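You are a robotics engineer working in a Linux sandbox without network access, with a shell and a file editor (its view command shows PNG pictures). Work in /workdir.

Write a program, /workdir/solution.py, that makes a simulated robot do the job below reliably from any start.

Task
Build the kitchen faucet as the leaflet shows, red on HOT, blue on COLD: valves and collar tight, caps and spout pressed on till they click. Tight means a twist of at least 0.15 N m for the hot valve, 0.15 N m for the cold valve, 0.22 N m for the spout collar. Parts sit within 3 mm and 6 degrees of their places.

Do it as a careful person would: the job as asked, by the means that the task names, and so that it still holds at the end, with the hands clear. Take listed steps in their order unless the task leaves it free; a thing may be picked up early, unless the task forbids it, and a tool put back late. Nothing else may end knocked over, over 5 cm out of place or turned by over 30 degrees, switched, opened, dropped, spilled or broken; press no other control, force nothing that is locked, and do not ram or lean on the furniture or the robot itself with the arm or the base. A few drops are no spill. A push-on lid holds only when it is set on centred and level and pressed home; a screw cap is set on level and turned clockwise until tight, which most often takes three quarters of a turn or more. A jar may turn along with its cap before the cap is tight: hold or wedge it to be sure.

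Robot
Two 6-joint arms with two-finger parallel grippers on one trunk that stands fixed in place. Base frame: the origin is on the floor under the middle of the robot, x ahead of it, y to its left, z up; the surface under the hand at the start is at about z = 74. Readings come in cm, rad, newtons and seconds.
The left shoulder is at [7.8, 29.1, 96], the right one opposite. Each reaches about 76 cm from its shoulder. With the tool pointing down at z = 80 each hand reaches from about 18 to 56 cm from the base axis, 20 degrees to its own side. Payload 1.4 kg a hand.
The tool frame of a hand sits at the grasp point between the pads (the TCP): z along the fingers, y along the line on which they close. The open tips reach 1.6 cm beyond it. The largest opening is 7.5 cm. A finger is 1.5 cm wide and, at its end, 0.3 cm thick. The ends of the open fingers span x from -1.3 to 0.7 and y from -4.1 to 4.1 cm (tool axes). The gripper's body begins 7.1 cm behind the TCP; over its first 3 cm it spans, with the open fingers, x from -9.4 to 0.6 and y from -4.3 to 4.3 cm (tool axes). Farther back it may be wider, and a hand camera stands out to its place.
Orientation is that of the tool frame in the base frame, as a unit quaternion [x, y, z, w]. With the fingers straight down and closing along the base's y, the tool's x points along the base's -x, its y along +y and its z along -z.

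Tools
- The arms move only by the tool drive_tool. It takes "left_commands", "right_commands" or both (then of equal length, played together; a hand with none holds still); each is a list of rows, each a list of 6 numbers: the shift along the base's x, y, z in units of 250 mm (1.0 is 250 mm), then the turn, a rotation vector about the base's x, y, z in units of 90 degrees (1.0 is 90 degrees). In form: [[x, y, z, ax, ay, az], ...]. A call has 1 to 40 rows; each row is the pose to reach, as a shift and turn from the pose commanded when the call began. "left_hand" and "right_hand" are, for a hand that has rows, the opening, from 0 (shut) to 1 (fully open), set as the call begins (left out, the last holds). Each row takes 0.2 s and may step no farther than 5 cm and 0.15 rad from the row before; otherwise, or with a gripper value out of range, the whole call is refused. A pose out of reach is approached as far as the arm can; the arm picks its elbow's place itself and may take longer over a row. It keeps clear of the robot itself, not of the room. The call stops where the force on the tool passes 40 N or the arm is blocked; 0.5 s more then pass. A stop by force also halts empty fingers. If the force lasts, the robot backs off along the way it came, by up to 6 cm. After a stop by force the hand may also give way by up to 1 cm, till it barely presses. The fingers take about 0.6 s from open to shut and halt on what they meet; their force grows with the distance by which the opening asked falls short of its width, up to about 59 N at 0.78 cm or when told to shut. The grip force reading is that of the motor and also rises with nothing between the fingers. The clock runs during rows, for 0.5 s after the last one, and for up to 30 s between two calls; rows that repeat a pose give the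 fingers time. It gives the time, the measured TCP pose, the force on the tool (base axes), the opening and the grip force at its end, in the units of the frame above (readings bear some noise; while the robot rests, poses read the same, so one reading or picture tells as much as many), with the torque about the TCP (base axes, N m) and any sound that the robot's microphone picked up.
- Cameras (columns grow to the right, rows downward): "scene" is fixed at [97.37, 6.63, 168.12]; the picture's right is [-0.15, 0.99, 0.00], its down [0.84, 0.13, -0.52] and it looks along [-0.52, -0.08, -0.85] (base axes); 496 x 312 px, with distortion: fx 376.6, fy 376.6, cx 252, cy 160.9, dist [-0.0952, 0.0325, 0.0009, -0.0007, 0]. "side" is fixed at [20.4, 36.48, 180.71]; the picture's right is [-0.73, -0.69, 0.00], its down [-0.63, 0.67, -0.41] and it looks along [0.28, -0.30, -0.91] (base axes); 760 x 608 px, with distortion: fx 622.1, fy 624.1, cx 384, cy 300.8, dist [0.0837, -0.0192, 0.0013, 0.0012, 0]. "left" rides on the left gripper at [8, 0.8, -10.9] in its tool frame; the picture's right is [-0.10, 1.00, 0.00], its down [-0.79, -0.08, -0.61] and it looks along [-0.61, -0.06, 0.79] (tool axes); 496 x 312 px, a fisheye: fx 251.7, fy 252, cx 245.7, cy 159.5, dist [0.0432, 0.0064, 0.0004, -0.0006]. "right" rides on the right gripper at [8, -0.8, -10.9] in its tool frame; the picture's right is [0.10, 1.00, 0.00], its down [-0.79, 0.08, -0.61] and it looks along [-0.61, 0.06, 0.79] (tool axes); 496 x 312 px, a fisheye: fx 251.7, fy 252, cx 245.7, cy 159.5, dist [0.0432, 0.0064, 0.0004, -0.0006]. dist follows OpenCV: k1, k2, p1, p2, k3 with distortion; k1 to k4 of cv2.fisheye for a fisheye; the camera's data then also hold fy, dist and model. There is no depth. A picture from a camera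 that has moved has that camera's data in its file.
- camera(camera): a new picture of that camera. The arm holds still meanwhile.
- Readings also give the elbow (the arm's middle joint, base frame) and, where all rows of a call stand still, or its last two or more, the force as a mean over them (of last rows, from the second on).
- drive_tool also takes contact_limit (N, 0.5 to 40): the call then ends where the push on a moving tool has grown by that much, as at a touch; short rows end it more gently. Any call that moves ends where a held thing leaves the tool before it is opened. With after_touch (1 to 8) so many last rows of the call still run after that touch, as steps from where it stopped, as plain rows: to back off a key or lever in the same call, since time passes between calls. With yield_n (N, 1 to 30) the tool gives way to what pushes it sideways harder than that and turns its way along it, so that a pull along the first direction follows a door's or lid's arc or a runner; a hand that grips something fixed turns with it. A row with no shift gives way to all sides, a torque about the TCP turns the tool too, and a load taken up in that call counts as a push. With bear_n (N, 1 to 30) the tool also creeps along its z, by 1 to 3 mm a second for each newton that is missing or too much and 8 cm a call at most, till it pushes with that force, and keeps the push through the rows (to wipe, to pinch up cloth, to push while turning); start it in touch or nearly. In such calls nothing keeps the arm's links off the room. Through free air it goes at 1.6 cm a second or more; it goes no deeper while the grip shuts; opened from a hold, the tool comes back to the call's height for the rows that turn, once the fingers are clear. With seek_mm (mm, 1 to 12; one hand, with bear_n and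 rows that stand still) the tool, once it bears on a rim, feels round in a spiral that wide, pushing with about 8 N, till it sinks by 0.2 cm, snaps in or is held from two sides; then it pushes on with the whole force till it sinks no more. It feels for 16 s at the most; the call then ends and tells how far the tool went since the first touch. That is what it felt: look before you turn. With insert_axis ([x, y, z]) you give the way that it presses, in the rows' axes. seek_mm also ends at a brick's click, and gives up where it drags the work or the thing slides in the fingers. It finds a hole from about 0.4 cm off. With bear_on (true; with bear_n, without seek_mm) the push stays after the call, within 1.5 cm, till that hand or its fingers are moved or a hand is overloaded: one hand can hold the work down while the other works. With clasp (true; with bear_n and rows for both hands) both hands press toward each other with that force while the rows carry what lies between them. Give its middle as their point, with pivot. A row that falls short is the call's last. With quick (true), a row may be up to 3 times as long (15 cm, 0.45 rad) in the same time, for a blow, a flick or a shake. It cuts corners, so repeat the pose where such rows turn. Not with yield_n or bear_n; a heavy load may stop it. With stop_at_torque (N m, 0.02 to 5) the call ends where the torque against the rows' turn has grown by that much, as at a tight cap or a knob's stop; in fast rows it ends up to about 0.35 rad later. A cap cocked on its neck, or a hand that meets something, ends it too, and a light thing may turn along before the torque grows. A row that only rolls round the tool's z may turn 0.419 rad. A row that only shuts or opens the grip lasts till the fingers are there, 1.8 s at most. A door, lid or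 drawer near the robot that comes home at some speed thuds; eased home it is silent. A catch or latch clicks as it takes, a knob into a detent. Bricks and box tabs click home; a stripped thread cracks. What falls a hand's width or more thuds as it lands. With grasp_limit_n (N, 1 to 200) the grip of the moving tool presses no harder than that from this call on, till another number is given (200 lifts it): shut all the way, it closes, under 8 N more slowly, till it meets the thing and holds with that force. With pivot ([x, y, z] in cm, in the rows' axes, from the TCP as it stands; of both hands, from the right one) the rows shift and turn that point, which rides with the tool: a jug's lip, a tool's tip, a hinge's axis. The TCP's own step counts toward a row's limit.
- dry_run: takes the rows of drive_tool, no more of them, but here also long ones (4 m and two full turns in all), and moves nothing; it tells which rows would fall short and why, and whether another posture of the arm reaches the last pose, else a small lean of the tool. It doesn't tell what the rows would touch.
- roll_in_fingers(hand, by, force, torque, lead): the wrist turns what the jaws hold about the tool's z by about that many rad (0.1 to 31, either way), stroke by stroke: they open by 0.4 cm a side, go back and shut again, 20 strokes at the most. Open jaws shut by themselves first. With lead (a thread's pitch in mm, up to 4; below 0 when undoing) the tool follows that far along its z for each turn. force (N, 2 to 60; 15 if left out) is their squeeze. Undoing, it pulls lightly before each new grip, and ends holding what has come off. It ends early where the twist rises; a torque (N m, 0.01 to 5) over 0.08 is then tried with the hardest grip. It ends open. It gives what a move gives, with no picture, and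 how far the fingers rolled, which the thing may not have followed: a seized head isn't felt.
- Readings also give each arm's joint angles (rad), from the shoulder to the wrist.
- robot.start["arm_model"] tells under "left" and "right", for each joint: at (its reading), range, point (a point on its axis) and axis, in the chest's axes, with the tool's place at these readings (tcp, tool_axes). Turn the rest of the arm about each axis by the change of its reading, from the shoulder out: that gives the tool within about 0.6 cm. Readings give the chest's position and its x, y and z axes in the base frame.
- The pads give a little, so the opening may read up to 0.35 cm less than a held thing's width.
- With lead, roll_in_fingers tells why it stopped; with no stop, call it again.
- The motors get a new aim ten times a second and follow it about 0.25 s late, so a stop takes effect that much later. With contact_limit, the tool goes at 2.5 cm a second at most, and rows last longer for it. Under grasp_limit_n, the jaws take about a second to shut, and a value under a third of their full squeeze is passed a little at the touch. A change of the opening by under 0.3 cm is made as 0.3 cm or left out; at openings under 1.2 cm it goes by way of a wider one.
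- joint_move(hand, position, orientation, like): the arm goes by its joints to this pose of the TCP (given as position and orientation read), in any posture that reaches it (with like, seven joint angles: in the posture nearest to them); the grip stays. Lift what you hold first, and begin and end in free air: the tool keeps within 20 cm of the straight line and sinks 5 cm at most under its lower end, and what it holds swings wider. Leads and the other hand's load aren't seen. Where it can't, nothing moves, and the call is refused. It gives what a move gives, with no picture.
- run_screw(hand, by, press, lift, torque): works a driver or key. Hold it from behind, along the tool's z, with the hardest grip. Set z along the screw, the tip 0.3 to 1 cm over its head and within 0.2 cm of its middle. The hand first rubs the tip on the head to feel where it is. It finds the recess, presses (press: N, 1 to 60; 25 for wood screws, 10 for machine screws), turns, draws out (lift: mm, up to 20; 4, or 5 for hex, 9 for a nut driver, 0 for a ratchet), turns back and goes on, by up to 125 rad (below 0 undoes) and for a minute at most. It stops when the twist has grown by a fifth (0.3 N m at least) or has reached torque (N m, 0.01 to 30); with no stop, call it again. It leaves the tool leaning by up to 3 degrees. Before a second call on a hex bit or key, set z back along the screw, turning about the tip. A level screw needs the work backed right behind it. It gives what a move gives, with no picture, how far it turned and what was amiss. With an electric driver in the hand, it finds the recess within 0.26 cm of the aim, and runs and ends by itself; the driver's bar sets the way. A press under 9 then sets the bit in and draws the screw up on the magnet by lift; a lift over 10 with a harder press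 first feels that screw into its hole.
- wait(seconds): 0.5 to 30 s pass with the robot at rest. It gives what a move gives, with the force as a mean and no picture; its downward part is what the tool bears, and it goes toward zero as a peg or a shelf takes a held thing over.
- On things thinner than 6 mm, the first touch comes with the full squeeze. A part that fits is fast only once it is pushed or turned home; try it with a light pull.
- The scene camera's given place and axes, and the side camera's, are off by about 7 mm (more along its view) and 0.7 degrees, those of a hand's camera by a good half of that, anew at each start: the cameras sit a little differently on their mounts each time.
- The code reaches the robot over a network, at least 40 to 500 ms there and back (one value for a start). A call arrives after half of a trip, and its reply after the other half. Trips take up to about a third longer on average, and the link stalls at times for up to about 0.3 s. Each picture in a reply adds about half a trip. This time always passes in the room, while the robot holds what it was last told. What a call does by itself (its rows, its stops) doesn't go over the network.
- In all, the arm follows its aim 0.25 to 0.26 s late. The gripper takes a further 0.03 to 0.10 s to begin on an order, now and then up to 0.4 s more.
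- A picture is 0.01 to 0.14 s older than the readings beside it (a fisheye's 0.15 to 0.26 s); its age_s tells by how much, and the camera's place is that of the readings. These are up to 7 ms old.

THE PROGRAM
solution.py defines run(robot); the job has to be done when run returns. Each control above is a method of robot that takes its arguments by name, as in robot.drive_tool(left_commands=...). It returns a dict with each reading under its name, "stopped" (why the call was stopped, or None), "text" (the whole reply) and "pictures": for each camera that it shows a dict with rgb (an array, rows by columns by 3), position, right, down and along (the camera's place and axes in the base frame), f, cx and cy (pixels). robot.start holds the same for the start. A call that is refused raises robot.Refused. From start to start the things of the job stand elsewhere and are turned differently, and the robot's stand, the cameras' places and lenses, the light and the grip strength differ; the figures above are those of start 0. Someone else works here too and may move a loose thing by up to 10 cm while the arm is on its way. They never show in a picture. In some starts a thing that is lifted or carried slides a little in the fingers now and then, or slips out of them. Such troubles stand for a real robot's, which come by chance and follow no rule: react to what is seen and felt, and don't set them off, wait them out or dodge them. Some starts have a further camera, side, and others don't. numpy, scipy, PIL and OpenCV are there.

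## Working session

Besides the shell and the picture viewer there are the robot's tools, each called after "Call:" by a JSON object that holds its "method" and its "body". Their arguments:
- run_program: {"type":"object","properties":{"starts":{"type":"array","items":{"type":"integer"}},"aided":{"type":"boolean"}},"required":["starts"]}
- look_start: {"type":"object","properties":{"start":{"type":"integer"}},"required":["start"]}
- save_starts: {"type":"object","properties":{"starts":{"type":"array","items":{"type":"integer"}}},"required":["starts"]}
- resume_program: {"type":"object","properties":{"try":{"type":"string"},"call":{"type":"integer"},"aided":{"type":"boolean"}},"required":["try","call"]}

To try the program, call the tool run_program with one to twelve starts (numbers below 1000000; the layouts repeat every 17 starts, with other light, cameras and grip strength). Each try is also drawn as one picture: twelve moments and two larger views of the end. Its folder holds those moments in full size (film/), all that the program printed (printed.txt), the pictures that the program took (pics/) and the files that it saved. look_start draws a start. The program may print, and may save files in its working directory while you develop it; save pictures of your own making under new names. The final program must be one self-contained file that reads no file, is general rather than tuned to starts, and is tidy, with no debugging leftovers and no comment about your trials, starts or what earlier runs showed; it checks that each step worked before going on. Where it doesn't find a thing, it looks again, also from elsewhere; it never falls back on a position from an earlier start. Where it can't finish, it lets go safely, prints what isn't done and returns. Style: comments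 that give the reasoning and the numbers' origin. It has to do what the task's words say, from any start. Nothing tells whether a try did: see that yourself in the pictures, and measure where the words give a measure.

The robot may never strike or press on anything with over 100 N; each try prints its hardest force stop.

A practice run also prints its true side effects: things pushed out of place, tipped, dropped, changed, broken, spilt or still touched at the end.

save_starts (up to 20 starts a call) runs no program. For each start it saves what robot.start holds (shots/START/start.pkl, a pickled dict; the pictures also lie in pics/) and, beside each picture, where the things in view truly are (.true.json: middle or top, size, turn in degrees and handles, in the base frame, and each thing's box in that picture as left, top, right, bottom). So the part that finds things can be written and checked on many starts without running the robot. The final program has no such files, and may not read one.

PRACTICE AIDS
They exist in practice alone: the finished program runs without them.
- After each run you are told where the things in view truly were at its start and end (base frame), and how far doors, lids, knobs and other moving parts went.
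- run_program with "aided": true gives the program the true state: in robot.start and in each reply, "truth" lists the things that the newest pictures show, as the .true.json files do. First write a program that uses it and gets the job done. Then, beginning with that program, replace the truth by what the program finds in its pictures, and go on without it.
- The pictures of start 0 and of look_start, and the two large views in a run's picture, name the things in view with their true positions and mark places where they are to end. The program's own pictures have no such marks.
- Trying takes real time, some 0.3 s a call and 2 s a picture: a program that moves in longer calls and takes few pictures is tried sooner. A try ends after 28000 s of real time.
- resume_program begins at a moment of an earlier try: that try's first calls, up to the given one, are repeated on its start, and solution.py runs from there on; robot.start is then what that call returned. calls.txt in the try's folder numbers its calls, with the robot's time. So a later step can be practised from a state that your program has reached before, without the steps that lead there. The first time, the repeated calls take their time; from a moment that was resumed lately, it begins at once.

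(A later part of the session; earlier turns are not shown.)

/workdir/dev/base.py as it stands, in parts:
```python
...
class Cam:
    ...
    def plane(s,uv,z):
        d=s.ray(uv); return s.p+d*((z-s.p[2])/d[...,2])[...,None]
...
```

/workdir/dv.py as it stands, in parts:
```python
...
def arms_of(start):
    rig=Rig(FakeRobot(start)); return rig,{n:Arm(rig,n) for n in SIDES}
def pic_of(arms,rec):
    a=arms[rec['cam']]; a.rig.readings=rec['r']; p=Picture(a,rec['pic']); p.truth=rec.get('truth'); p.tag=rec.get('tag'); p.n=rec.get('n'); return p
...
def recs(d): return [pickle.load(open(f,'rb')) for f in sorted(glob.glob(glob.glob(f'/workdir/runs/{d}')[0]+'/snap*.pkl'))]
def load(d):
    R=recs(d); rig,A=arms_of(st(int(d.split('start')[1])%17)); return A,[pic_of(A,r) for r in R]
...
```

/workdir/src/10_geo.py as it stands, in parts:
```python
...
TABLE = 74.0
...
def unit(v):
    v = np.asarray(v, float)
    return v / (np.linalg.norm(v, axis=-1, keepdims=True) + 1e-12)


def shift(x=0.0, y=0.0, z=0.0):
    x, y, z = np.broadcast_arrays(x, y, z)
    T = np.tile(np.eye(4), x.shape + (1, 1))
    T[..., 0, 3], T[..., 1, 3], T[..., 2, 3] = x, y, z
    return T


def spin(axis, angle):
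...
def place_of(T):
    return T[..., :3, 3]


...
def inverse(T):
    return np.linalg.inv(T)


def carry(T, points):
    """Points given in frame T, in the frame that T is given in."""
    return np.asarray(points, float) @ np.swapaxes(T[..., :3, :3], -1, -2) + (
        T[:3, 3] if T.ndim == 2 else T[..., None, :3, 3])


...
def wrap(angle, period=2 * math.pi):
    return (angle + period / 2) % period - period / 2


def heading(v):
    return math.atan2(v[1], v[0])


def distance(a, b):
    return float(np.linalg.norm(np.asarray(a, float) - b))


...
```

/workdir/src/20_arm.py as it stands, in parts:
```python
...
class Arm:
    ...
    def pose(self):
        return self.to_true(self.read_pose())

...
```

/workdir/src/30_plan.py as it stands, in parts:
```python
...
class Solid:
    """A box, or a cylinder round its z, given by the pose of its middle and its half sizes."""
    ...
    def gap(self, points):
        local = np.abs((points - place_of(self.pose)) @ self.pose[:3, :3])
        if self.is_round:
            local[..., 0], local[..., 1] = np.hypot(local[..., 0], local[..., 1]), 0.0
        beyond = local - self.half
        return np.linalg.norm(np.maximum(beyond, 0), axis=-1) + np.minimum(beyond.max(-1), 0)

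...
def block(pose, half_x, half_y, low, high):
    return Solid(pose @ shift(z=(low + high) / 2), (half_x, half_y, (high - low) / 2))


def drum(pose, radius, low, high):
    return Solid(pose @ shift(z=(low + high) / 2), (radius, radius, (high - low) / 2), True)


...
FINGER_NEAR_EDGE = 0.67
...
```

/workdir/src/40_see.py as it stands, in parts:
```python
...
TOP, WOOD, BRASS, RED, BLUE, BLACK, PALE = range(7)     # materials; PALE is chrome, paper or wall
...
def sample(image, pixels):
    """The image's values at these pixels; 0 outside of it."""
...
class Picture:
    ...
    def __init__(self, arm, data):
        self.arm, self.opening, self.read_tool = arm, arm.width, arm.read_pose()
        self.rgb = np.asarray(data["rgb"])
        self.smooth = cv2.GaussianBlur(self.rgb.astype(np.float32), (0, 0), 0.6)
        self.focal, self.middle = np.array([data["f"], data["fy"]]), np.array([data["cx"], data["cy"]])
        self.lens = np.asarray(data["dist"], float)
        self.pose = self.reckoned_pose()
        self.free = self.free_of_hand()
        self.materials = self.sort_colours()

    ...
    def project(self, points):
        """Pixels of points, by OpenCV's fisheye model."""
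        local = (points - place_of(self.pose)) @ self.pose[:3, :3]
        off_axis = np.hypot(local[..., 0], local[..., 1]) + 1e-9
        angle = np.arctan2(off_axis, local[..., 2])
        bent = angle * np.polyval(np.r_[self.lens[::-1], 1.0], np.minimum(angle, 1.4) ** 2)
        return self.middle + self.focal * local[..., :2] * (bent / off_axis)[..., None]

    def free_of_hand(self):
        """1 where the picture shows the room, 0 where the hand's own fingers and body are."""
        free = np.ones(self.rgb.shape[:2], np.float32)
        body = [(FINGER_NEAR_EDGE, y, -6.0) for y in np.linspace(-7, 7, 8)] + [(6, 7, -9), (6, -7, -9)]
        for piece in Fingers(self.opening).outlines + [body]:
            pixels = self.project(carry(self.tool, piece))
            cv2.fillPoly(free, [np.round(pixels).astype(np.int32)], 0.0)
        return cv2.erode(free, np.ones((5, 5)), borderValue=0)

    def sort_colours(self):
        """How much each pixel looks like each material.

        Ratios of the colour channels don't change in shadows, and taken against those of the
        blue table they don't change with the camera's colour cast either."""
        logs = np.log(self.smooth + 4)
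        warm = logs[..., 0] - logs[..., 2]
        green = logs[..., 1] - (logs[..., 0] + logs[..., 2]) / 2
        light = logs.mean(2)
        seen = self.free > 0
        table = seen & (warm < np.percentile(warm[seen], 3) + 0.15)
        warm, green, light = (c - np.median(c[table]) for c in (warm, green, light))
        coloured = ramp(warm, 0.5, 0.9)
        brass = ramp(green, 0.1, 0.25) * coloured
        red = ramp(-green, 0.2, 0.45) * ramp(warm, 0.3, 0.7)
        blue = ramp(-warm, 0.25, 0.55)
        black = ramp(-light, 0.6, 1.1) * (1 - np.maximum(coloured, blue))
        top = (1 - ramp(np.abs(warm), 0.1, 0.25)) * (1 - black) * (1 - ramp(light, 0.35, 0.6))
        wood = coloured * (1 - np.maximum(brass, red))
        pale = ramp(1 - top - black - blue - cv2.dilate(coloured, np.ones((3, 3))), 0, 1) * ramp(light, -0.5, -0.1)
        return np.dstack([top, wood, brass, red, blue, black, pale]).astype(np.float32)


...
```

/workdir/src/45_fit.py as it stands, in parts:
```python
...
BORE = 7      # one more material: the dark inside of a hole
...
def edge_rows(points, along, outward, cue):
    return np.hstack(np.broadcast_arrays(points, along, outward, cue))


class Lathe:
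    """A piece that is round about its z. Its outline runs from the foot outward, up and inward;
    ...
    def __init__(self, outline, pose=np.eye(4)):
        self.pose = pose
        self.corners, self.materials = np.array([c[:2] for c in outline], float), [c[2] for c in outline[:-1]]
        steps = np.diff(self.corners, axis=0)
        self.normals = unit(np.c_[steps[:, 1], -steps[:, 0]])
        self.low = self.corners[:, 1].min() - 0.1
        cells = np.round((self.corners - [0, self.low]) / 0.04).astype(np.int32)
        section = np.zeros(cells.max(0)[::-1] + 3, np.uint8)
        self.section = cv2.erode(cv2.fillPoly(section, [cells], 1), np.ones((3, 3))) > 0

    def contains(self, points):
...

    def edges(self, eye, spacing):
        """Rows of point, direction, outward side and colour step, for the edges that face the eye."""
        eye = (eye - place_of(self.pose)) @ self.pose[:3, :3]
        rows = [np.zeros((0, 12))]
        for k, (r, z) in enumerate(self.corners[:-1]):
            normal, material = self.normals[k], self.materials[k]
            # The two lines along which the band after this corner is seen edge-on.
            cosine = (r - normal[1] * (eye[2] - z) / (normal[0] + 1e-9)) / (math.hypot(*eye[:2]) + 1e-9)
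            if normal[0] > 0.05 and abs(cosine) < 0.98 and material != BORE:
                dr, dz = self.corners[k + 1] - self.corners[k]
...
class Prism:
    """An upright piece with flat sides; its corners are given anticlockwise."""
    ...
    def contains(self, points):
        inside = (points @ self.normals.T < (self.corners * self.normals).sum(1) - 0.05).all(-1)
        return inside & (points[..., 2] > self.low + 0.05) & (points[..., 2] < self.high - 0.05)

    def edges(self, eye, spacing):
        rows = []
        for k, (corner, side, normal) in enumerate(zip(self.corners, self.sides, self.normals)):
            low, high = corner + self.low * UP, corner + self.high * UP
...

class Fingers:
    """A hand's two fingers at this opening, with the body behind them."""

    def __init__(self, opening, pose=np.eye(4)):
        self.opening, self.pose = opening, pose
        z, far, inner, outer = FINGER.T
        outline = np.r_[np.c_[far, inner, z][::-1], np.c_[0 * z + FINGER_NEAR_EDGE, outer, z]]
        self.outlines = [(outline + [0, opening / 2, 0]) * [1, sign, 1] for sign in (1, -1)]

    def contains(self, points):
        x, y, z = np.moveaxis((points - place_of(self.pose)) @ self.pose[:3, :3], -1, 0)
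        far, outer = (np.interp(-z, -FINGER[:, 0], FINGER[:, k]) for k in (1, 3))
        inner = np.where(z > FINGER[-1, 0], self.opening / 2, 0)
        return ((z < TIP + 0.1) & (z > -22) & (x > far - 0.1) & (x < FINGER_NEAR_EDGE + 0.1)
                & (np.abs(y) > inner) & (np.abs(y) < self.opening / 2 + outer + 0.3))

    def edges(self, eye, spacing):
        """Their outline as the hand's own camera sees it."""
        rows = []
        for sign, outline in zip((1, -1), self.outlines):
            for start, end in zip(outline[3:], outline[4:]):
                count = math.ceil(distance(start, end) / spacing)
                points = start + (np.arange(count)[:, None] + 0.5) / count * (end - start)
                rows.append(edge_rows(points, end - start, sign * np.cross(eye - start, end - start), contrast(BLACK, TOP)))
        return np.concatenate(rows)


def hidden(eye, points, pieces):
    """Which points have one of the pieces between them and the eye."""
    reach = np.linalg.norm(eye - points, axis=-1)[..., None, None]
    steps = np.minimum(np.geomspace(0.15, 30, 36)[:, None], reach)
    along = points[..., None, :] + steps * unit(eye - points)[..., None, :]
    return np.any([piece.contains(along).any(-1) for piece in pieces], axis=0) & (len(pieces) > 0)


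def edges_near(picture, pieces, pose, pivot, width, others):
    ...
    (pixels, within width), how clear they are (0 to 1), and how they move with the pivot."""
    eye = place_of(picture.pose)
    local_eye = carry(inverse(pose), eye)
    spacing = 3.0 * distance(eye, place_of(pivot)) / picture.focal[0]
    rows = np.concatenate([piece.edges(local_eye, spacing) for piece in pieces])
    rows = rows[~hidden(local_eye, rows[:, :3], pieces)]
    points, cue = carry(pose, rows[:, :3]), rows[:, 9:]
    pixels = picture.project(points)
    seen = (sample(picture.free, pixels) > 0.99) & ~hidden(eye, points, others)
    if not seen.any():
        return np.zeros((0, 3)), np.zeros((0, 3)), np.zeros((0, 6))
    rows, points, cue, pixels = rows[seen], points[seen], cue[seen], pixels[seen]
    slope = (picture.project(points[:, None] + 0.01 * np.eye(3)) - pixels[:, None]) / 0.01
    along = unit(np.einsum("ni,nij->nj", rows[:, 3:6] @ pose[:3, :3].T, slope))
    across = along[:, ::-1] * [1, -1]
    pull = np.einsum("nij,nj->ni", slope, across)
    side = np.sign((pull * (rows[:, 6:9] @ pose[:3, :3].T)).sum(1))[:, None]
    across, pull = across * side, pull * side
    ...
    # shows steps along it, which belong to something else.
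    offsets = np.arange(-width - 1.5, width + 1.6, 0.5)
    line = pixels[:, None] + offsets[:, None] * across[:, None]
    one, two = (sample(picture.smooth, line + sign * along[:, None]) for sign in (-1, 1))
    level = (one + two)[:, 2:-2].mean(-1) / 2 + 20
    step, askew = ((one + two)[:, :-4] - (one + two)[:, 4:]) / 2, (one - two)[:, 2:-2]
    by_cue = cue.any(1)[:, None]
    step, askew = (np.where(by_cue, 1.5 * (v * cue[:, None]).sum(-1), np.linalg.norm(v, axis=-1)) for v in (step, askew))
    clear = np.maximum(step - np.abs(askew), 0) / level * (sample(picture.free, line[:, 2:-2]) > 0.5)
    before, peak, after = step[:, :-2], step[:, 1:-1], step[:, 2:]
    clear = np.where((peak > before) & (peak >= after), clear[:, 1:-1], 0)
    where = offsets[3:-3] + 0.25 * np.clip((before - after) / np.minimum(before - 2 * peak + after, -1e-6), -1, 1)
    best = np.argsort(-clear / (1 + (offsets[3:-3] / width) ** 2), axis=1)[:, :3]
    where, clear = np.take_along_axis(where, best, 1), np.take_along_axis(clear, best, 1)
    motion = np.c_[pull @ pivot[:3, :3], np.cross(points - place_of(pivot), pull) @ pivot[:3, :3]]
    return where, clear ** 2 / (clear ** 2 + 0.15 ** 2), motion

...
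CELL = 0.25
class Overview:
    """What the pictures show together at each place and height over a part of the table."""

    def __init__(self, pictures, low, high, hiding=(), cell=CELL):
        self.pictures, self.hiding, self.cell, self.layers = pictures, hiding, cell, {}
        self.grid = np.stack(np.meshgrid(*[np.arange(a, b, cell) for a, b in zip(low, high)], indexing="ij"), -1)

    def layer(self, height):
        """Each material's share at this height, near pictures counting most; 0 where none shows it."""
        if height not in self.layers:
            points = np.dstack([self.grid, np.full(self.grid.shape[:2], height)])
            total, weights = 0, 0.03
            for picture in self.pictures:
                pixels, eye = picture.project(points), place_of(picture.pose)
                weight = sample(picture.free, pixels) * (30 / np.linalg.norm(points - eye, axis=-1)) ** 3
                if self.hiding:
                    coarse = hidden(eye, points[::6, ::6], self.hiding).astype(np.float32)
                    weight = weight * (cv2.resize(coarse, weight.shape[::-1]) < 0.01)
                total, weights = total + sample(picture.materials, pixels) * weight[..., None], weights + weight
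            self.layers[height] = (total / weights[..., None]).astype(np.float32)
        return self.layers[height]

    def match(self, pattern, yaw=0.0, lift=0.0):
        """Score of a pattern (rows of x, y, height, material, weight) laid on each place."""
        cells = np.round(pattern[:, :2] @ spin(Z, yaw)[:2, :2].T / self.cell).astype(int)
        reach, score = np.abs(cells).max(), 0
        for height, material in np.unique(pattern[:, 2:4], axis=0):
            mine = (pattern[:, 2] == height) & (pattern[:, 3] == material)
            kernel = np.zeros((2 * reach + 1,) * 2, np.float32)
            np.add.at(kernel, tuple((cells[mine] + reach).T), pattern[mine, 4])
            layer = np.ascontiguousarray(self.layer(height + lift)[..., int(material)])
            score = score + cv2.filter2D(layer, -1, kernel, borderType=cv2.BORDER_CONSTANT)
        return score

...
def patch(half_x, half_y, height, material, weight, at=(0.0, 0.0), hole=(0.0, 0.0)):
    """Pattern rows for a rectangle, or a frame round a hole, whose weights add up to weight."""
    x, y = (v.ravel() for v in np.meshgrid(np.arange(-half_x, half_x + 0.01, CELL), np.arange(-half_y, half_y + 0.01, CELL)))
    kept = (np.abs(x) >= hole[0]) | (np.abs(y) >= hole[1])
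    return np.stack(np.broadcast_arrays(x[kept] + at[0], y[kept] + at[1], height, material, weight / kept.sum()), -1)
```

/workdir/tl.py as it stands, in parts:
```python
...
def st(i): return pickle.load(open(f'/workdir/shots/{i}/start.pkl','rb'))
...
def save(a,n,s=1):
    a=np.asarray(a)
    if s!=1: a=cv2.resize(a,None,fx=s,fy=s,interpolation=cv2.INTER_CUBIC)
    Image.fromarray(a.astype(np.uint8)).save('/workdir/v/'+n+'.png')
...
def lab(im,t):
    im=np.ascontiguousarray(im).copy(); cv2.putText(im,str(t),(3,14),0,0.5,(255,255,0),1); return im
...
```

View /workdir/v/g1.png

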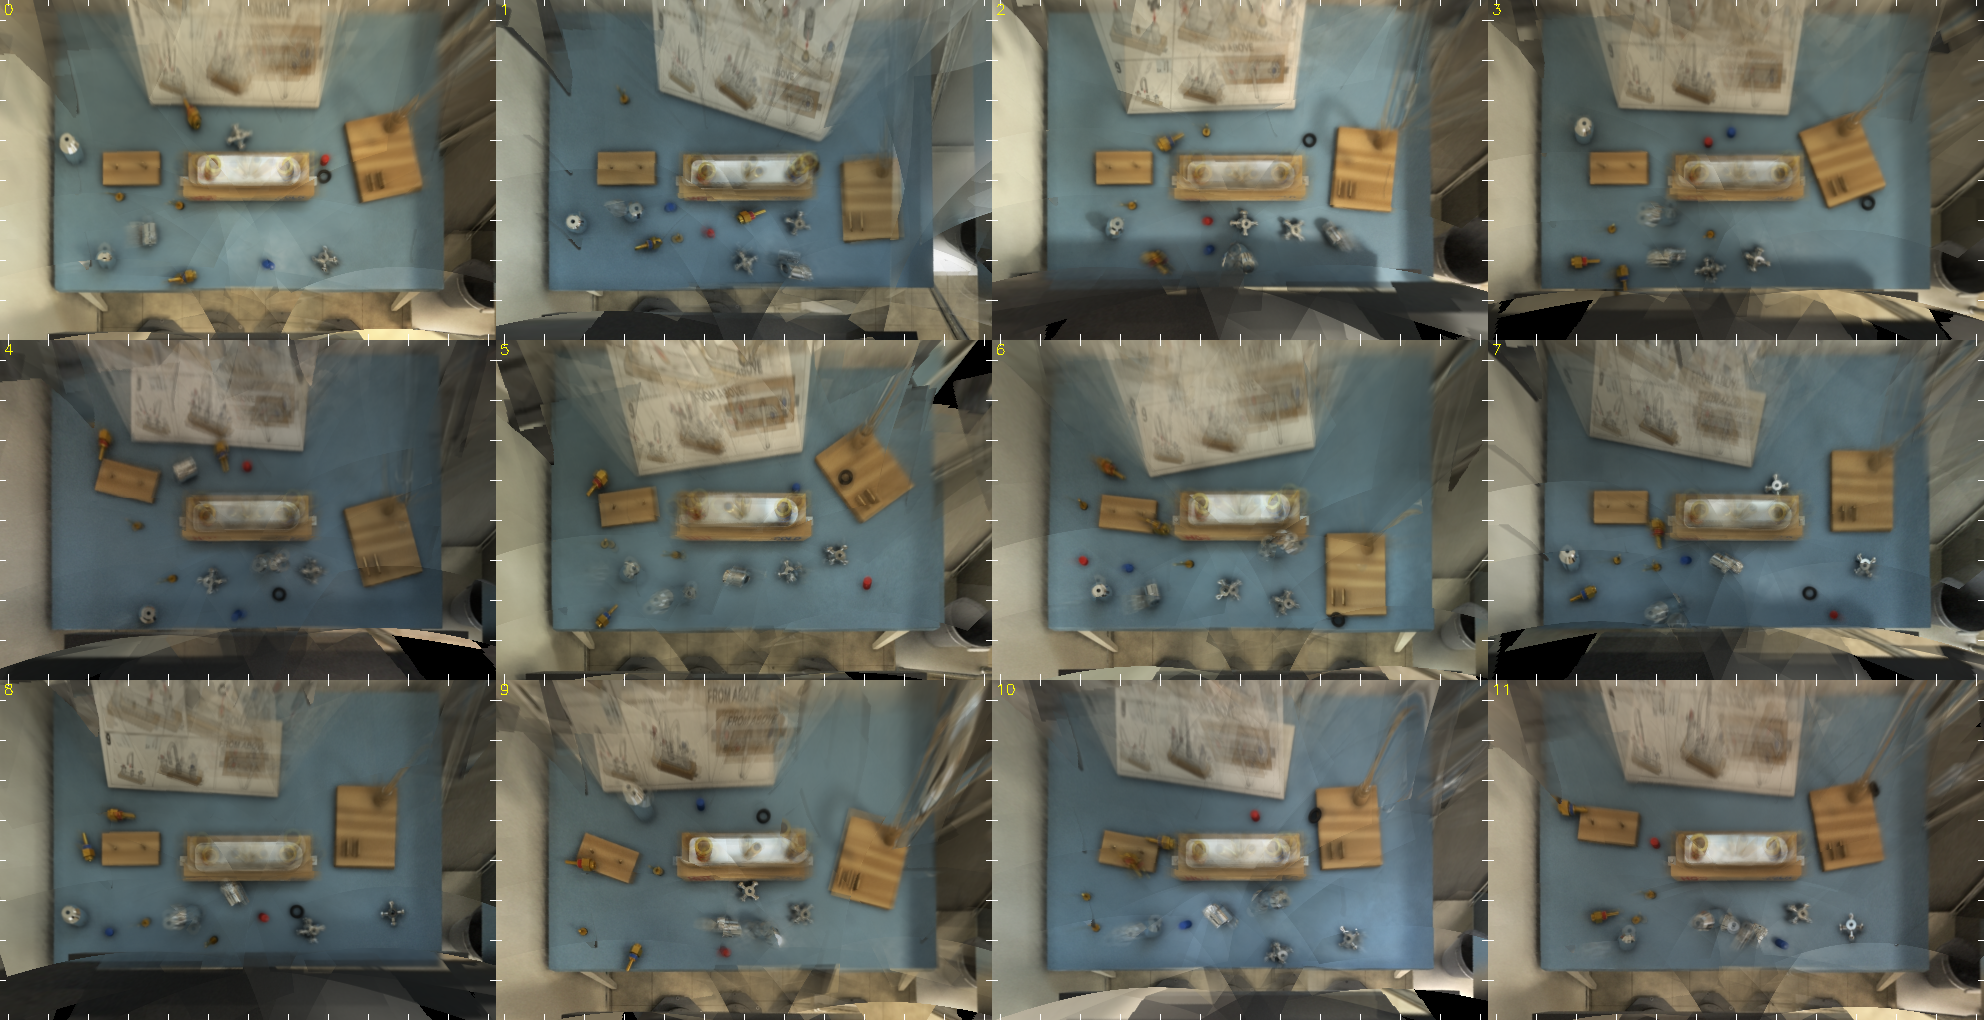

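```bash
cd /workdir; python3 - <<'E'
s=open('src/45_fit.py').read()
a=s.index("class Fingers:")
s=s[:a]+'''class Bend:
    """A chrome tube bent to half a circle, which stands over its middle in the x-z plane."""

    def __init__(self, middle, radius, thickness):
        self.middle, self.radius, self.thickness = np.array(middle, float), radius, thickness

    def contains(self, points):
        x, y, z = np.moveaxis(points - self.middle, -1, 0)
        return (z > 0) & (np.hypot(np.hypot(x, z) - self.radius, y) < self.thickness - 0.05)

    def edges(self, eye, spacing):
        angle = np.linspace(0, math.pi, round(math.pi * self.radius / spacing))
        out = np.c_[np.cos(angle), 0 * angle, np.sin(angle)]
        core, along = self.middle + self.radius * out, np.cross(out, [0, 1, 0])
        aside = unit(np.cross(along, eye - core))
        toward = np.cross(aside, along)
        lean = self.thickness / ((eye - core) * toward).sum(1, keepdims=True)
        sides = [sign * aside * np.sqrt(np.maximum(1 - lean ** 2, 0)) + lean * toward for sign in (-1, 1)]
        return np.concatenate([edge_rows(core + self.thickness * side, along, side, np.zeros(3)) for side in sides])


'''+s[a:]
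s=s.replace('''    def edges(self, eye, spacing):
        """Rows of point, direction''','''    def material_at(self, points):
        """The material of the outline's outermost band at each point's height."""
        height = ((points - place_of(self.pose)) @ self.pose[:3, 2])[:, None]
        (r, low), high = self.corners[:-1].T, self.corners[1:, 1]
        return np.array(self.materials)[(r * (height >= low) * (height < high)).argmax(1)]

    def edges(self, eye, spacing):
        """Rows of point, direction''')
s=s.replace('''        return inside & (points[..., 2] > self.low + 0.05) & (points[..., 2] < self.high - 0.05)
''','''        return inside & (points[..., 2] > self.low + 0.05) & (points[..., 2] < self.high - 0.05)

    def material_at(self, points):
        return np.full(len(points), self.material)
''')
s=s.replace('''np.hypot(np.hypot(x, z) - self.radius, y) < self.thickness - 0.05)
''','''np.hypot(np.hypot(x, z) - self.radius, y) < self.thickness - 0.05)

    def material_at(self, points):
        return np.full(len(points), PALE)
''')
s=s.replace('''    def __init__(self, pictures, low, high, hiding=(), cell=CELL):
        self.pictures, self.hiding, self.cell, self.layers = pictures, hiding, cell, {}
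        self.grid = np.stack(np.meshgrid(*[np.arange(a, b, cell) for a, b in zip(low, high)], indexing="ij"), -1)
''','''    def __init__(self, pictures, low, high, hiding=(), cell=CELL, ground=None):
        """Heights count from ground(places) if that is given, else from the floor."""
        self.pictures, self.hiding, self.cell, self.layers = pictures, hiding, cell, {}
        self.grid = np.stack(np.meshgrid(*[np.arange(a, b, cell) for a, b in zip(low, high)], indexing="ij"), -1)
        self.ground = ground(self.grid) if ground else np.zeros(self.grid.shape[:2])
''')
s=s.replace("np.dstack([self.grid, np.full(self.grid.shape[:2], height)])","np.dstack([self.grid, self.ground + height])")
s=s.replace("def match(self, pattern, yaw=0.0, lift=0.0):","def match(self, pattern, yaw):").replace("self.layer(height + lift)","self.layer(height)")
s=s.replace('''    seen = (sample(picture.free, pixels) > 0.99) & ~hidden(eye, points, others)
''','''    seen = (sample(picture.plain, pixels) > 0.99) & ~hidden(eye, points, list(others) + picture.own_hand())
''').replace("(sample(picture.free, line[:, 2:-2]) > 0.5)","(sample(picture.plain, line[:, 2:-2]) > 0.5)")
open('src/45_fit.py','w').write(s)
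s=open('src/40_see.py').read()
s=s.replace('''        self.free = self.free_of_hand()
''','''        self.free, self.plain = self.hand_masks()
''')
a=s.index("    def free_of_hand"); b=s.index("    def sort_colours")
s=s[:a]+'''    def own_hand(self):
        return [Fingers(self.opening, self.tool)]

    def hand_masks(self):
        """Two masks: 0 where the hand's own fingers and body are, and 0 where their edges are."""
        free, plain = np.ones((2,) + self.rgb.shape[:2], np.float32)
        body = [(FINGER_NEAR_EDGE, y, -6.0) for y in np.linspace(-7, 7, 8)] + [(6, 7, -9), (6, -7, -9)]
        outlines = [np.round(self.project(carry(self.tool, piece))).astype(np.int32)
                    for piece in [body] + Fingers(self.opening).outlines]
        for outline in outlines:
            cv2.fillPoly(free, [outline], 0.0)
        cv2.polylines(cv2.fillPoly(plain, outlines[:1], 0.0), outlines, False, 0.0)
        return [cv2.erode(mask, np.ones((size, size)), borderValue=0) for mask, size in ((free, 5), (plain, 3))]

'''+s[b:]
open('src/40_see.py','w').write(s)
E
cat > src/55_parts.py <<'E'


# ------------------------------------------------------------------ the loose parts

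# A part's frame has its origin in the middle of its foot and its z upward, as it is built in.
# Its shape (cm) was measured in close pictures.

def lying(height, tilt=math.pi / 2):
    """A part's pose at rest on level 0, its foot's middle at height, tilted toward x."""
    return shift(z=height) @ spin(Y, tilt)


def upside_down(length):
    return lying(length, math.pi)


class Kind:
    """What is known of one kind of part: its pieces, and the poses that it can rest in."""

    def __init__(self, name, pieces, rests, period=0.0):
        self.name, self.pieces, self.period = name, pieces, period
        axis = np.arange(-14, 4, 0.2)
        points = np.stack(np.meshgrid(axis, axis[axis > -4], np.arange(0.1, 18, 0.2)), -1).reshape(-1, 3)
        self.body = points[self.contains(points)]
        self.middle = (self.body.min(0) + self.body.max(0)) / 2
        self.size = np.linalg.norm(self.body - self.middle, axis=1).max()
        self.rests = [shift(*-carry(rest, self.middle)[:2]) @ rest for rest in [np.eye(4)] + rests]

    def contains(self, points):
        return np.any([piece.contains(points) for piece in self.pieces], axis=0)

    def pattern(self, rest):
        """Pattern rows for the part at rest: its colours inside of it, and not in a rim round it."""
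        axis = np.arange(-round(self.size + 1.5), round(self.size + 1.5) + 0.1, CELL)
        top = carry(rest, self.body)[:, 2].max()
        heights = 0.25 + 0.5 * np.unique(np.round(np.linspace(0.1, 0.85, 4) * top * 2 - 0.5).clip(0))
        grid = np.stack(np.meshgrid(axis, axis, heights, indexing="ij"), -1)
        local, material = carry(inverse(rest), grid), np.full(grid.shape[:3], -1)
        for piece in self.pieces:
            inside = piece.contains(local)
            material[inside] = piece.material_at(local[inside])
        away = ndimage.distance_transform_edt((material < 0).all(-1), CELL)
        rim = grid[(away > 0.4) & (away < 1.3)]
        materials, counts = np.unique(material[(material >= 0) & (material != BORE)], return_counts=True)
        rows = []
        for each, share in zip(materials, np.sqrt(counts) / np.sqrt(counts).sum()):
            for points, weight in ((grid[material == each], share), (rim, -share)):
                rows.append(np.c_[points, np.tile([each, weight / len(points)], (len(points), 1))])
        return np.concatenate(rows)

    def yaws(self, rest):
        """The turns about the vertical that make a difference in this rest."""
        upright = abs(rest[2, 2]) > 0.99
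        return np.arange(0, max(self.period if upright else 2 * math.pi, 0.1) - 0.01, math.radians(15))


def all_of(material, corners):
    return [(r, z, material) for r, z in corners]


def valve(name, colour):
    corners = np.arange(6) * math.pi / 3 + math.pi / 6
    return Kind(name, [
        Lathe(all_of(BRASS, [(0, 0), (0.82, 0), (0.82, 0.9), (0, 0.9)])[:3]),
        Prism(1.5 * np.c_[np.cos(corners), np.sin(corners)], 0.77, 2.32, BRASS),
        Lathe([(0.97, 2.32, BRASS), (0.97, 2.7, colour)] + all_of(BRASS, [
            (0.97, 3.4), (0.82, 3.7), (0.35, 3.7), (0.35, 6.7), (0, 6.7)]))], [lying(1.3)], math.pi / 3)


def cap(name, colour):
    outline = all_of(colour, [(0, 0), (0.97, 0), (0.97, 1.17), (0, 1.5)])
    return Kind(name, [Lathe(outline)], [lying(0.97)])


WASHER = Kind("washer", [Lathe(all_of(BLACK, [(0, 0), (0.92, 0)]) + all_of(BRASS, [
    (0.92, 0.38), (0.92, 0.52), (0.27, 0.52), (0.27, 2.8), (0, 2.8)]))], [lying(1.03, math.radians(106))])
HOT_VALVE, COLD_VALVE = valve("hot valve", RED), valve("cold valve", BLUE)
SHROUD = Kind("shroud", [Lathe(all_of(PALE, [
    (1.9, 0), (2.1, 0), (2.1, 3.78), (1.52, 4.68), (1.2, 5.2), (0.42, 5.2), (0.42, 4.9)]))],
    [lying(2.1), upside_down(5.2)])
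BALL = [(0.38, 2.06), (0.62, 2.38), (0.62, 2.78), (0.3, 3.0), (0, 3.0)]
BAR = all_of(PALE, [(r, -z) for r, z in BALL[::-1]] + BALL)
HANDLE = Kind("handle", [Lathe(all_of(PALE, [(0.44, 0.3), (0.44, 0), (1.18, 0), (1.18, 1.6), (0.44, 1.6), (0.44, 1.3)]))]
              + [Lathe(BAR, shift(z=0.8) @ spin(axis, math.pi / 2)) for axis in (X, Y)], [], math.pi / 2)
HOT_CAP, COLD_CAP = cap("hot cap", RED), cap("cold cap", BLUE)
SEAL = Kind("seal", [Lathe(all_of(BLACK, [(1.07, 0.25), (1.07, 0), (1.7, 0), (1.7, 0.5), (1.07, 0.5), (1.07, 0.25)]))], [])
COLLAR = Kind("collar", [Lathe([(0.95, 1.0, BORE)] + all_of(PALE, [
    (0.95, 0), (1.6, 0), (1.7, 0.07), (1.7, 1.58), (1.62, 1.65), (1.62, 2.53), (1.62, 4.65), (1.47, 4.8)])
    + [(0.85, 4.8, BORE), (0.85, 3.8)])], [lying(1.7), upside_down(4.8)])
ARC_HEIGHT, ARC_RADIUS = 10.7, 5.5
SPOUT = Kind("spout", [
    Lathe([(0, 0, BRASS), (0.75, 0, BRASS), (0.75, 0.4, BLACK), (0.75, 0.9, BRASS)] + all_of(PALE, [
        (0.75, 2.2), (1.1, 2.2), (1.1, 3.0), (0.9, 3.0), (0.9, ARC_HEIGHT)])),
    Bend((-ARC_RADIUS, 0, ARC_HEIGHT), ARC_RADIUS, 0.9),
    Lathe(all_of(PALE, [(0, 7.7), (1.1, 7.7), (1.1, 9.2), (0.9, 9.2), (0.9, ARC_HEIGHT)]), shift(-2 * ARC_RADIUS))],
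    [shift(z=1.0) @ spin(X, side * math.pi / 2) for side in (-1, 1)], 2 * math.pi)
E
python3 - <<'E'
import re
s=open('src/45_fit.py').read()
s=s.replace('''        self.section = cv2.erode(cv2.fillPoly(section, [cells], 1), np.ones((3, 3))) > 0
''','''        if outline[0][0] != outline[-1][0] or len(outline) > 6:      # solid up to its axis
            cells = np.r_[cells, cells[[-1, 0]] * [0, 1]].astype(np.int32)
        self.section = cv2.erode(cv2.fillPoly(section, [cells], 1), np.ones((3, 3))) > 0
''') if 0 else s
open('src/45_fit.py','w').write(s)
E
python3 - <<'E'
from dv import *
ims=[]
for K in (WASHER,HOT_VALVE,SHROUD,HANDLE,HOT_CAP,SEAL,COLLAR,SPOUT):
    x,z=np.meshgrid(np.arange(-4,4,.04),np.arange(8,-1,-.04)); ims.append(lab(np.dstack([K.contains(np.dstack([x,0*x,z]))*200]*3).astype(np.uint8),K.name)); print(K.name,K.middle,K.size)
save(grid(ims,8),'g1')
E
```

```text
washer [-0.  -0.   1.4] 1.5779733838059484
hot valve [-0.  -0.   3.3] 3.280243893371345
shroud [-0.  -0.   2.6] 3.238826948140325
handle [-0.  -0.   0.8] 2.8513154858766407
hot cap [-0.  -0.   0.7] 1.0770329614268983
seal [-0.  -0.   0.2] 1.6522711641858248
collar [-0.  -0.   2.4] 2.8301943396169778
spout [-5.5 -0.   8.5] 10.388936422945315
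```

View /workdir/v/g1.png

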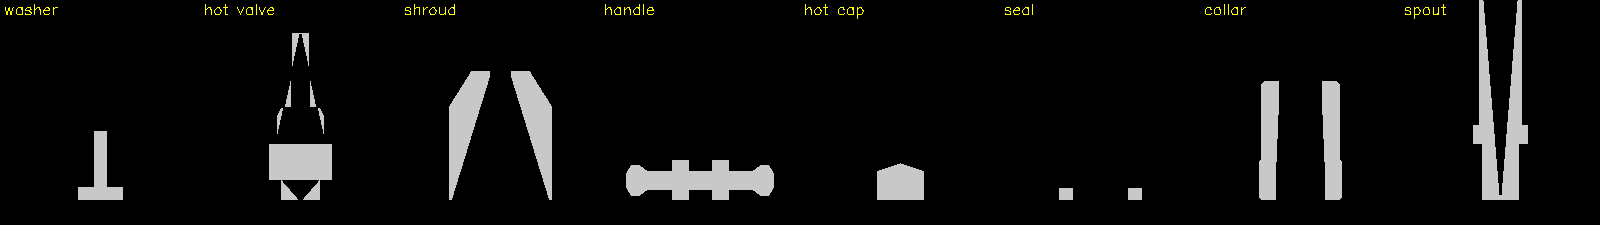

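```bash
cd /workdir; python3 - <<'E'
s=open('src/45_fit.py').read()
s=s.replace('''        cells = np.round((self.corners - [0, self.low]) / 0.04).astype(np.int32)
''','''        closed = np.r_[self.corners, [(self.corners[:, 0].min(), z) for z in self.corners[[-1, 0], 1]]]
        cells = np.round((closed - [0, self.low]) / 0.04).astype(np.int32)
''')
open('src/45_fit.py','w').write(s)
s=open('src/55_parts.py').read()
s=s.replace("Lathe(all_of(BRASS, [(0, 0), (0.82, 0), (0.82, 0.9), (0, 0.9)])[:3])","Lathe(all_of(BRASS, [(0, 0), (0.82, 0), (0.82, 0.77)]))")
open('src/55_parts.py','w').write(s)
E
cat >> dv.py <<'E'
def refload(i):
    FXY,CAL=pickle.load(open('/workdir/v/ref.pkl','rb')); R=recs(f'018_start{i}'); rig,A=arms_of(st(i))
    for h in A: A[h].errors=CAL[i][h]
    return shift(*FXY[i]),A,[pic_of(A,r) for r in R]
def mosaic(P,T,hx,hy,z,k=.1,pw=8):
    x,y=np.meshgrid(np.arange(hx,-hx,-k),np.arange(hy,-hy,-k),indexing='ij'); Q=carry(T,np.dstack([x,y,0*x+z])); num=den=0
    for p in P:
        uv=p.project(Q); w=sample(p.free,uv)*(30/np.linalg.norm(Q-place_of(p.pose),axis=-1))**pw; num=num+sample(p.smooth,uv)*w[...,None]; den=den+w
    return (num/(den[...,None]+1e-6)).astype(np.uint8)
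def truths(P):
    out=[]
    for p in P:
        for t in p.truth or []:
            if not any(o['name']==t['name'] and distance(o['centre'],t['centre'])<1 for o in out): out.append(t)
    return out
E
python3 - <<'E'
from dv import *
ims=[]
for i in (2,8,10):
    FA,A,P=refload(i); TT=truths(P)
    for n,z in(('spout board',75.3),('valve board',75.1)):
        t=[t for t in TT if t['name']==n][0]; T=shift(*t['centre'][:2])@spin(Z,math.radians(t['yaw']+90)); print(t['size'])
        im=mosaic(P,T,12,12,z,.05,12)
        for v in range(0,480,20): im[v,:8+8*(v==240)]=255; im[:8+8*(v==240),v]=255
        ims.append(im)
    t=[t for t in TT if 'swan' in t['name']][0]; b=[t for t in TT if t['name']=='spout board'][0]; T=shift(*b['centre'][:2])@spin(Z,math.radians(b['yaw']+90)); print(carry(inverse(T),t['centre']))
save(grid(ims[::2]+ims[1::2],3),'g1')
E
```

```text
[15.0, 20.0, 3.2]
[14.0, 8.0, 2.4]
[ 0.86 -2.94 83.5 ]
[15.0, 20.0, 3.2]
[14.0, 8.0, 2.4]
[ 0.85 -2.99 83.5 ]
[15.0, 20.0, 3.2]
[14.0, 8.0, 2.4]
[ 0.8  -2.96 83.5 ]
```

View /workdir/v/g1.png

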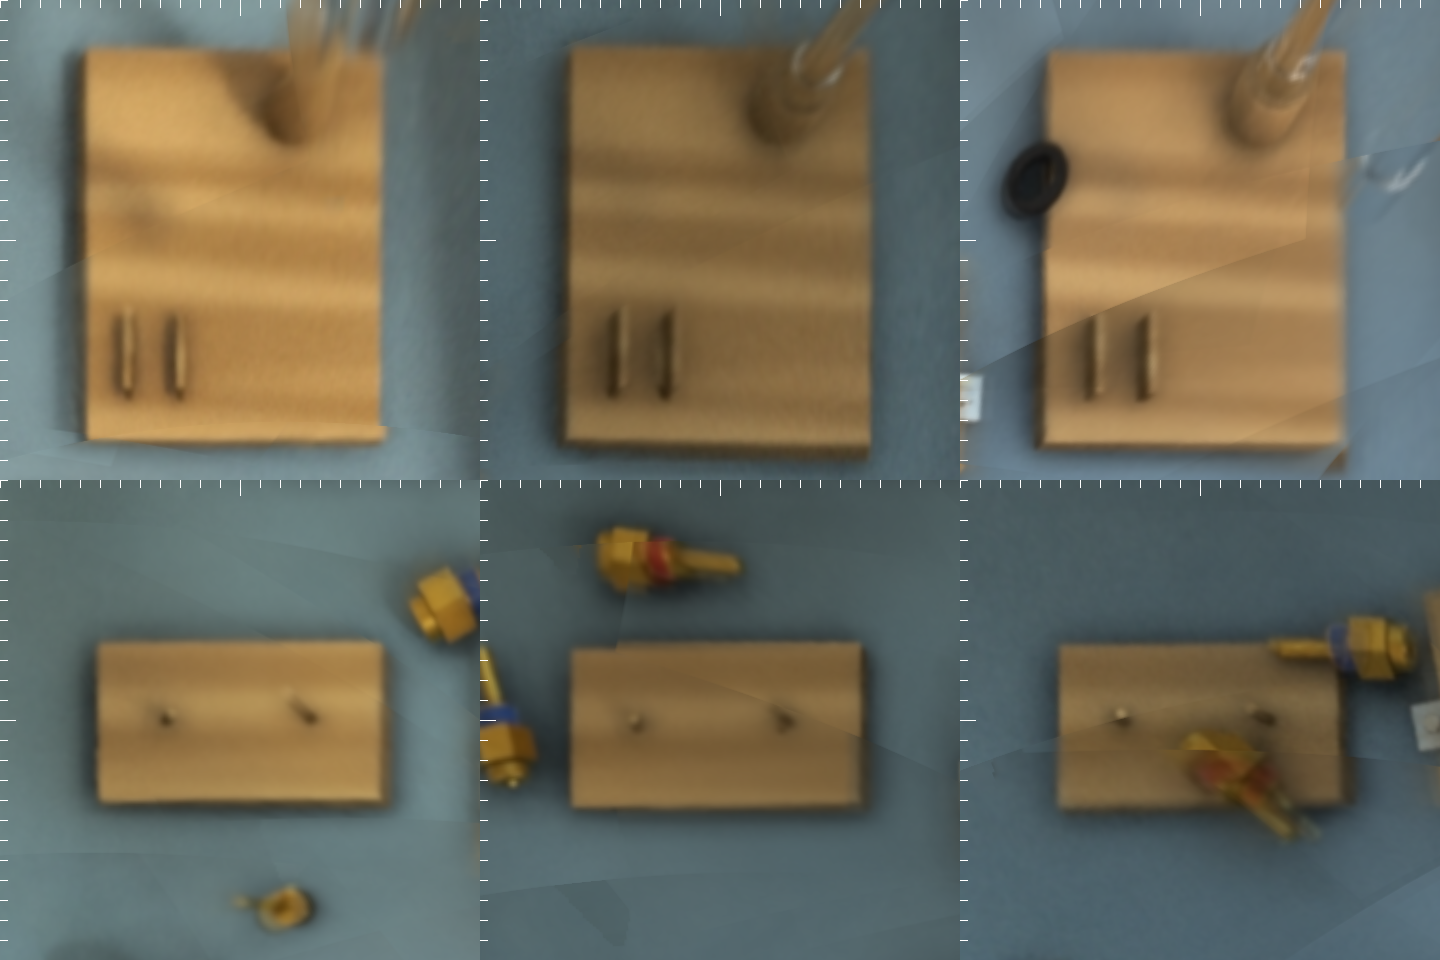

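```bash
cd /workdir; cat > src/60_scene.py <<'E'


# ------------------------------------------------------------------ the scene

# The faucet is screwed to the table, so the table's edges, the walls at its left and back and
# the counter at its right are measured from it.
TABLE_TOP = block(shift(7.0), 34.5, 48.5, 70.0, TABLE)
SURROUNDINGS = [block(shift(y=69.5), 80, 20, 0, 200), block(shift(63.0), 20, 80, 0, 200),
                block(shift(y=-77.0), 80, 20, 0, 92)]
FAUCET_SOLIDS = ([block(np.eye(4), 5, 15, TABLE, BLOCK_TOP), DECK, block(np.eye(4), 1.3, 17.6, TABLE, 75.0)]
                 + [drum(pipe.pose, pipe.corners[1, 0], DECK_TOP, pipe.corners[:, 1].max()) for pipe in PIPES])
BOARD_TOP = 75.0
SOCKET = shift(6.4, -3.0, BOARD_TOP)
SPOUT_BOARD = [block(np.eye(4), 10, 7.5, TABLE, BOARD_TOP), drum(shift(6.4, -3.0), 1.5, BOARD_TOP, 77.2),
               block(shift(-5.8, 4.3), 2.3, 1.5, BOARD_TOP, 75.6)]
VALVE_BOARD = [block(np.eye(4), 4, 7, TABLE, BOARD_TOP)] + [drum(shift(y=y), 0.3, BOARD_TOP, 76.4) for y in (-3.5, 3.5)]
# The leaflet is an A3 sheet that leans back from its lower edge.
LEAFLET_LEAN = math.radians(27)
LEAFLET = Solid(shift(z=TABLE) @ spin(Y, LEAFLET_LEAN) @ shift(4.0, 0, 14.85), (4.0, 21.0, 14.85))
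LEAFLET_PATTERN = np.concatenate(
    [patch(0, 20.5, TABLE + up, TOP, -0.25, at=(up * math.tan(LEAFLET_LEAN) + 0.3, 0)) for up in (0.5, 2.0, 4.0, 8.0)]
    + [patch(0.75, 20.5, TABLE, TOP, 0.7, at=(-1.25, 0))]
    + [patch(0.5, 0.75, TABLE + 0.5, TOP, 0.15, at=(0.5, y)) for y in (-22.25, 22.25)])


def placed(pose, pieces):
    """Copies of solids or round pieces, carried by pose."""
    copies = [copy.copy(piece) for piece in pieces]
    for piece in copies:
        piece.pose = pose @ piece.pose
    return copies


def board_pattern(board):
    half_x, half_y = board[0].half[:2]
    return np.r_[patch(half_x - 0.25, half_y - 0.25, BOARD_TOP, WOOD, 1.0),
                 patch(half_x + 1.5, half_y + 1.5, BOARD_TOP, WOOD, -0.8, hole=(half_x + 0.4, half_y + 0.4))]


def over(solid, places, margin=0.0):
    """Which places (x, y) lie over or under the solid."""
    return solid.gap(np.concatenate([places, np.full(places.shape[:-1] + (1,), solid.pose[2, 3])], -1)) < margin


class Part:
    """A part of some kind at some pose."""

    def __init__(self, kind, pose):
        self.kind, self.pose = kind, pose

    @property
    def middle(self):
        return carry(self.pose, self.kind.middle)

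    def contains(self, points):
        return self.kind.contains(carry(inverse(self.pose), points))

    def fit(self, pictures, shifts, turns, others=()):
        return Fit(self.kind.pieces, self.pose, shift(*self.middle), shifts, turns, pictures, others)


class Scene:
    """Where the faucet, the boards, the leaflet and the parts are."""

    def __init__(self, faucet):
        self.faucet, self.spout_board, self.valve_board, self.leaflet = faucet, None, None, None
        self.loose, self.built = [], []

    def fixtures(self):
        groups = ((self.faucet, FAUCET_SOLIDS + SURROUNDINGS), (self.spout_board, SPOUT_BOARD),
                  (self.valve_board, VALVE_BOARD), (self.leaflet, [LEAFLET]))
        return [solid for pose, solids in groups if pose is not None for solid in placed(pose, solids)]

    def ground(self, places):
        """The height of what a part would rest on at these places."""
        height = np.full(places.shape[:-1], TABLE)
        for pose, solids in ((self.spout_board, SPOUT_BOARD[:1]), (self.valve_board, VALVE_BOARD[:1]),
                             (self.faucet, FAUCET_SOLIDS[:2])):
            for solid in placed(pose, solids) if pose is not None else ():
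                height[over(solid, places)] = solid.pose[2, 3] + solid.half[2]
        return height

    def table_span(self):
        corners = carry(self.faucet, [(-29, -50, 0), (36, 50, 0)])
        return corners[0, :2], corners[1, :2]

    def find_fixtures(self, pictures):
        view = Overview(pictures, *self.table_span(), placed(self.faucet, FAUCET_SOLIDS[:2]))
        free = ~over(placed(self.faucet, FAUCET_SOLIDS)[0], view.grid, 3) & over(placed(self.faucet, [TABLE_TOP])[0], view.grid, -3)
        scores = []
        score, self.spout_board = view.best(board_pattern(SPOUT_BOARD), np.radians(np.arange(-90, 90, 3)), free)
        scores.append(score)
        free &= ~over(placed(self.spout_board, SPOUT_BOARD)[0], view.grid, 3)
        score, self.valve_board = view.best(board_pattern(VALVE_BOARD), np.radians(np.arange(-90, 90, 3)), free)
        scores.append(score)
        behind = carry(inverse(self.faucet), np.dstack([view.grid, view.ground]))[..., 0] > 6
        score, self.leaflet = view.best(LEAFLET_PATTERN, np.radians(np.arange(-40, 41, 1.5)), free & behind)
        return scores + [score]

    def candidates(self, pictures, kinds, low, high, most):
        """(score, part) for the places whose colours suit each kind best."""
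        view = Overview(pictures, low, high, placed(self.faucet, FAUCET_SOLIDS[:2]) + placed(self.leaflet, [LEAFLET]), ground=self.ground)
        allowed = over(placed(self.faucet, [TABLE_TOP])[0], view.grid, 0.5)
        allowed &= ~over(block(self.leaflet @ shift(15.0), 15, 21, 0, 1), view.grid)
        for solid in placed(self.faucet, FAUCET_SOLIDS[3:]):
            allowed &= ~over(solid, view.grid, 0.5)
        found = []
        for kind in kinds:
            for rest in kind.rests:
                pattern, yaws = kind.pattern(rest), kind.yaws(rest)
                scores = np.array([view.match(pattern, yaw) for yaw in yaws]) * allowed
                best = scores.max(0)
                peaks = np.argwhere((best == ndimage.maximum_filter(best, 17)) & (best > 0.08))
                for i, j in sorted(peaks.tolist(), key=lambda peak: -best[tuple(peak)])[:most]:
                    place = shift(*view.grid[i, j], view.ground[i, j])
                    found.append((best[i, j], Part(kind, place @ spin(Z, yaws[scores[:, i, j].argmax()]) @ rest)))
        return found
E
cat >> dv.py <<'E'
KN={'jumper washer':WASHER,'hot valve':HOT_VALVE,'cold valve':COLD_VALVE,'valve shroud':SHROUD,'cross handle':HANDLE,'hot index cap':HOT_CAP,'cold index cap':COLD_CAP,'spout seal':SEAL,'spout collar':COLLAR,'swan neck spout':SPOUT}
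E
cat > dev/t3.py <<'E'
from dv import *
out={}
for i in range(12):
    FA,A,P=refload(i); TT=truths(P); S=Scene(FA); t0=time.time(); Q=[p for p in P if p.tag!='narrow']
    sc=S.find_fixtures(Q); t1=time.time(); line=f'{i} {np.array(sc)} '
    for n,T in(('spout board',S.spout_board),('valve board',S.valve_board),('faucet leaflet',S.leaflet@shift(9.65))):
        for t in TT:
            if t['name']==n: line+=f"{n[:5]} {T[:2,3]-t['centre'][:2]} {wrap(np.degrees(heading(T[:,0]))-t['yaw']-90,180):.0f} "
    C=S.candidates(Q,[k for k in KN.values() if k is not SPOUT],*S.table_span(),6); print(line,round(t1-t0,1),round(time.time()-t1,1))
    line=''
    for K in list(KN.values())[:-1]:
        cs=[(s,any(KN.get(t['name']) is K and distance(t['centre'][:2],q.middle[:2])<1.5 for t in TT),q) for s,q in C if q.kind is K]
        tr_=[max([s for s,_,q in cs if distance(t['centre'][:2],q.middle[:2])<1.5]+[0]) for t in TT if KN.get(t['name']) is K]
        line+=f"{K.name} {' '.join('%.2f'%s for s in tr_)}/{max([s for s,ok,q in cs if not ok]+[0]):.2f} | "
    print('   ',line); out[i]=(S.spout_board,S.valve_board,S.leaflet,[(s,q.kind.name,q.pose) for s,q in C])
pickle.dump(out,open('v/cand.pkl','wb'))
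E
time python3 - < dev/t3.py
```

```text
Traceback (most recent call last):
  File "<stdin>", line 9, in <module>
  File "/workdir/src/60_scene.py", line 110, in candidates
    pattern, yaws = kind.pattern(rest), kind.yaws(rest)
                    ~~~~~~~~~~~~^^^^^^
  File "/workdir/src/55_parts.py", line 48, in pattern
    rows.append(np.c_[points, np.tile([each, weight / len(points)], (len(points), 1))])
                ~~~~~^^^^^^^^^^^^^^^^^^^^^^^^^^^^^^^^^^^^^^^^^^^^^^^^^^^^^^^^^^^^^^^^^
ValueError: all the input arrays must have same number of dimensions, but the array at index 0 has 3 dimension(s) and the array at index 1 has 2 dimension(s)

real	0m11.965s
user	0m11.527s
sys	0m0.656s
```

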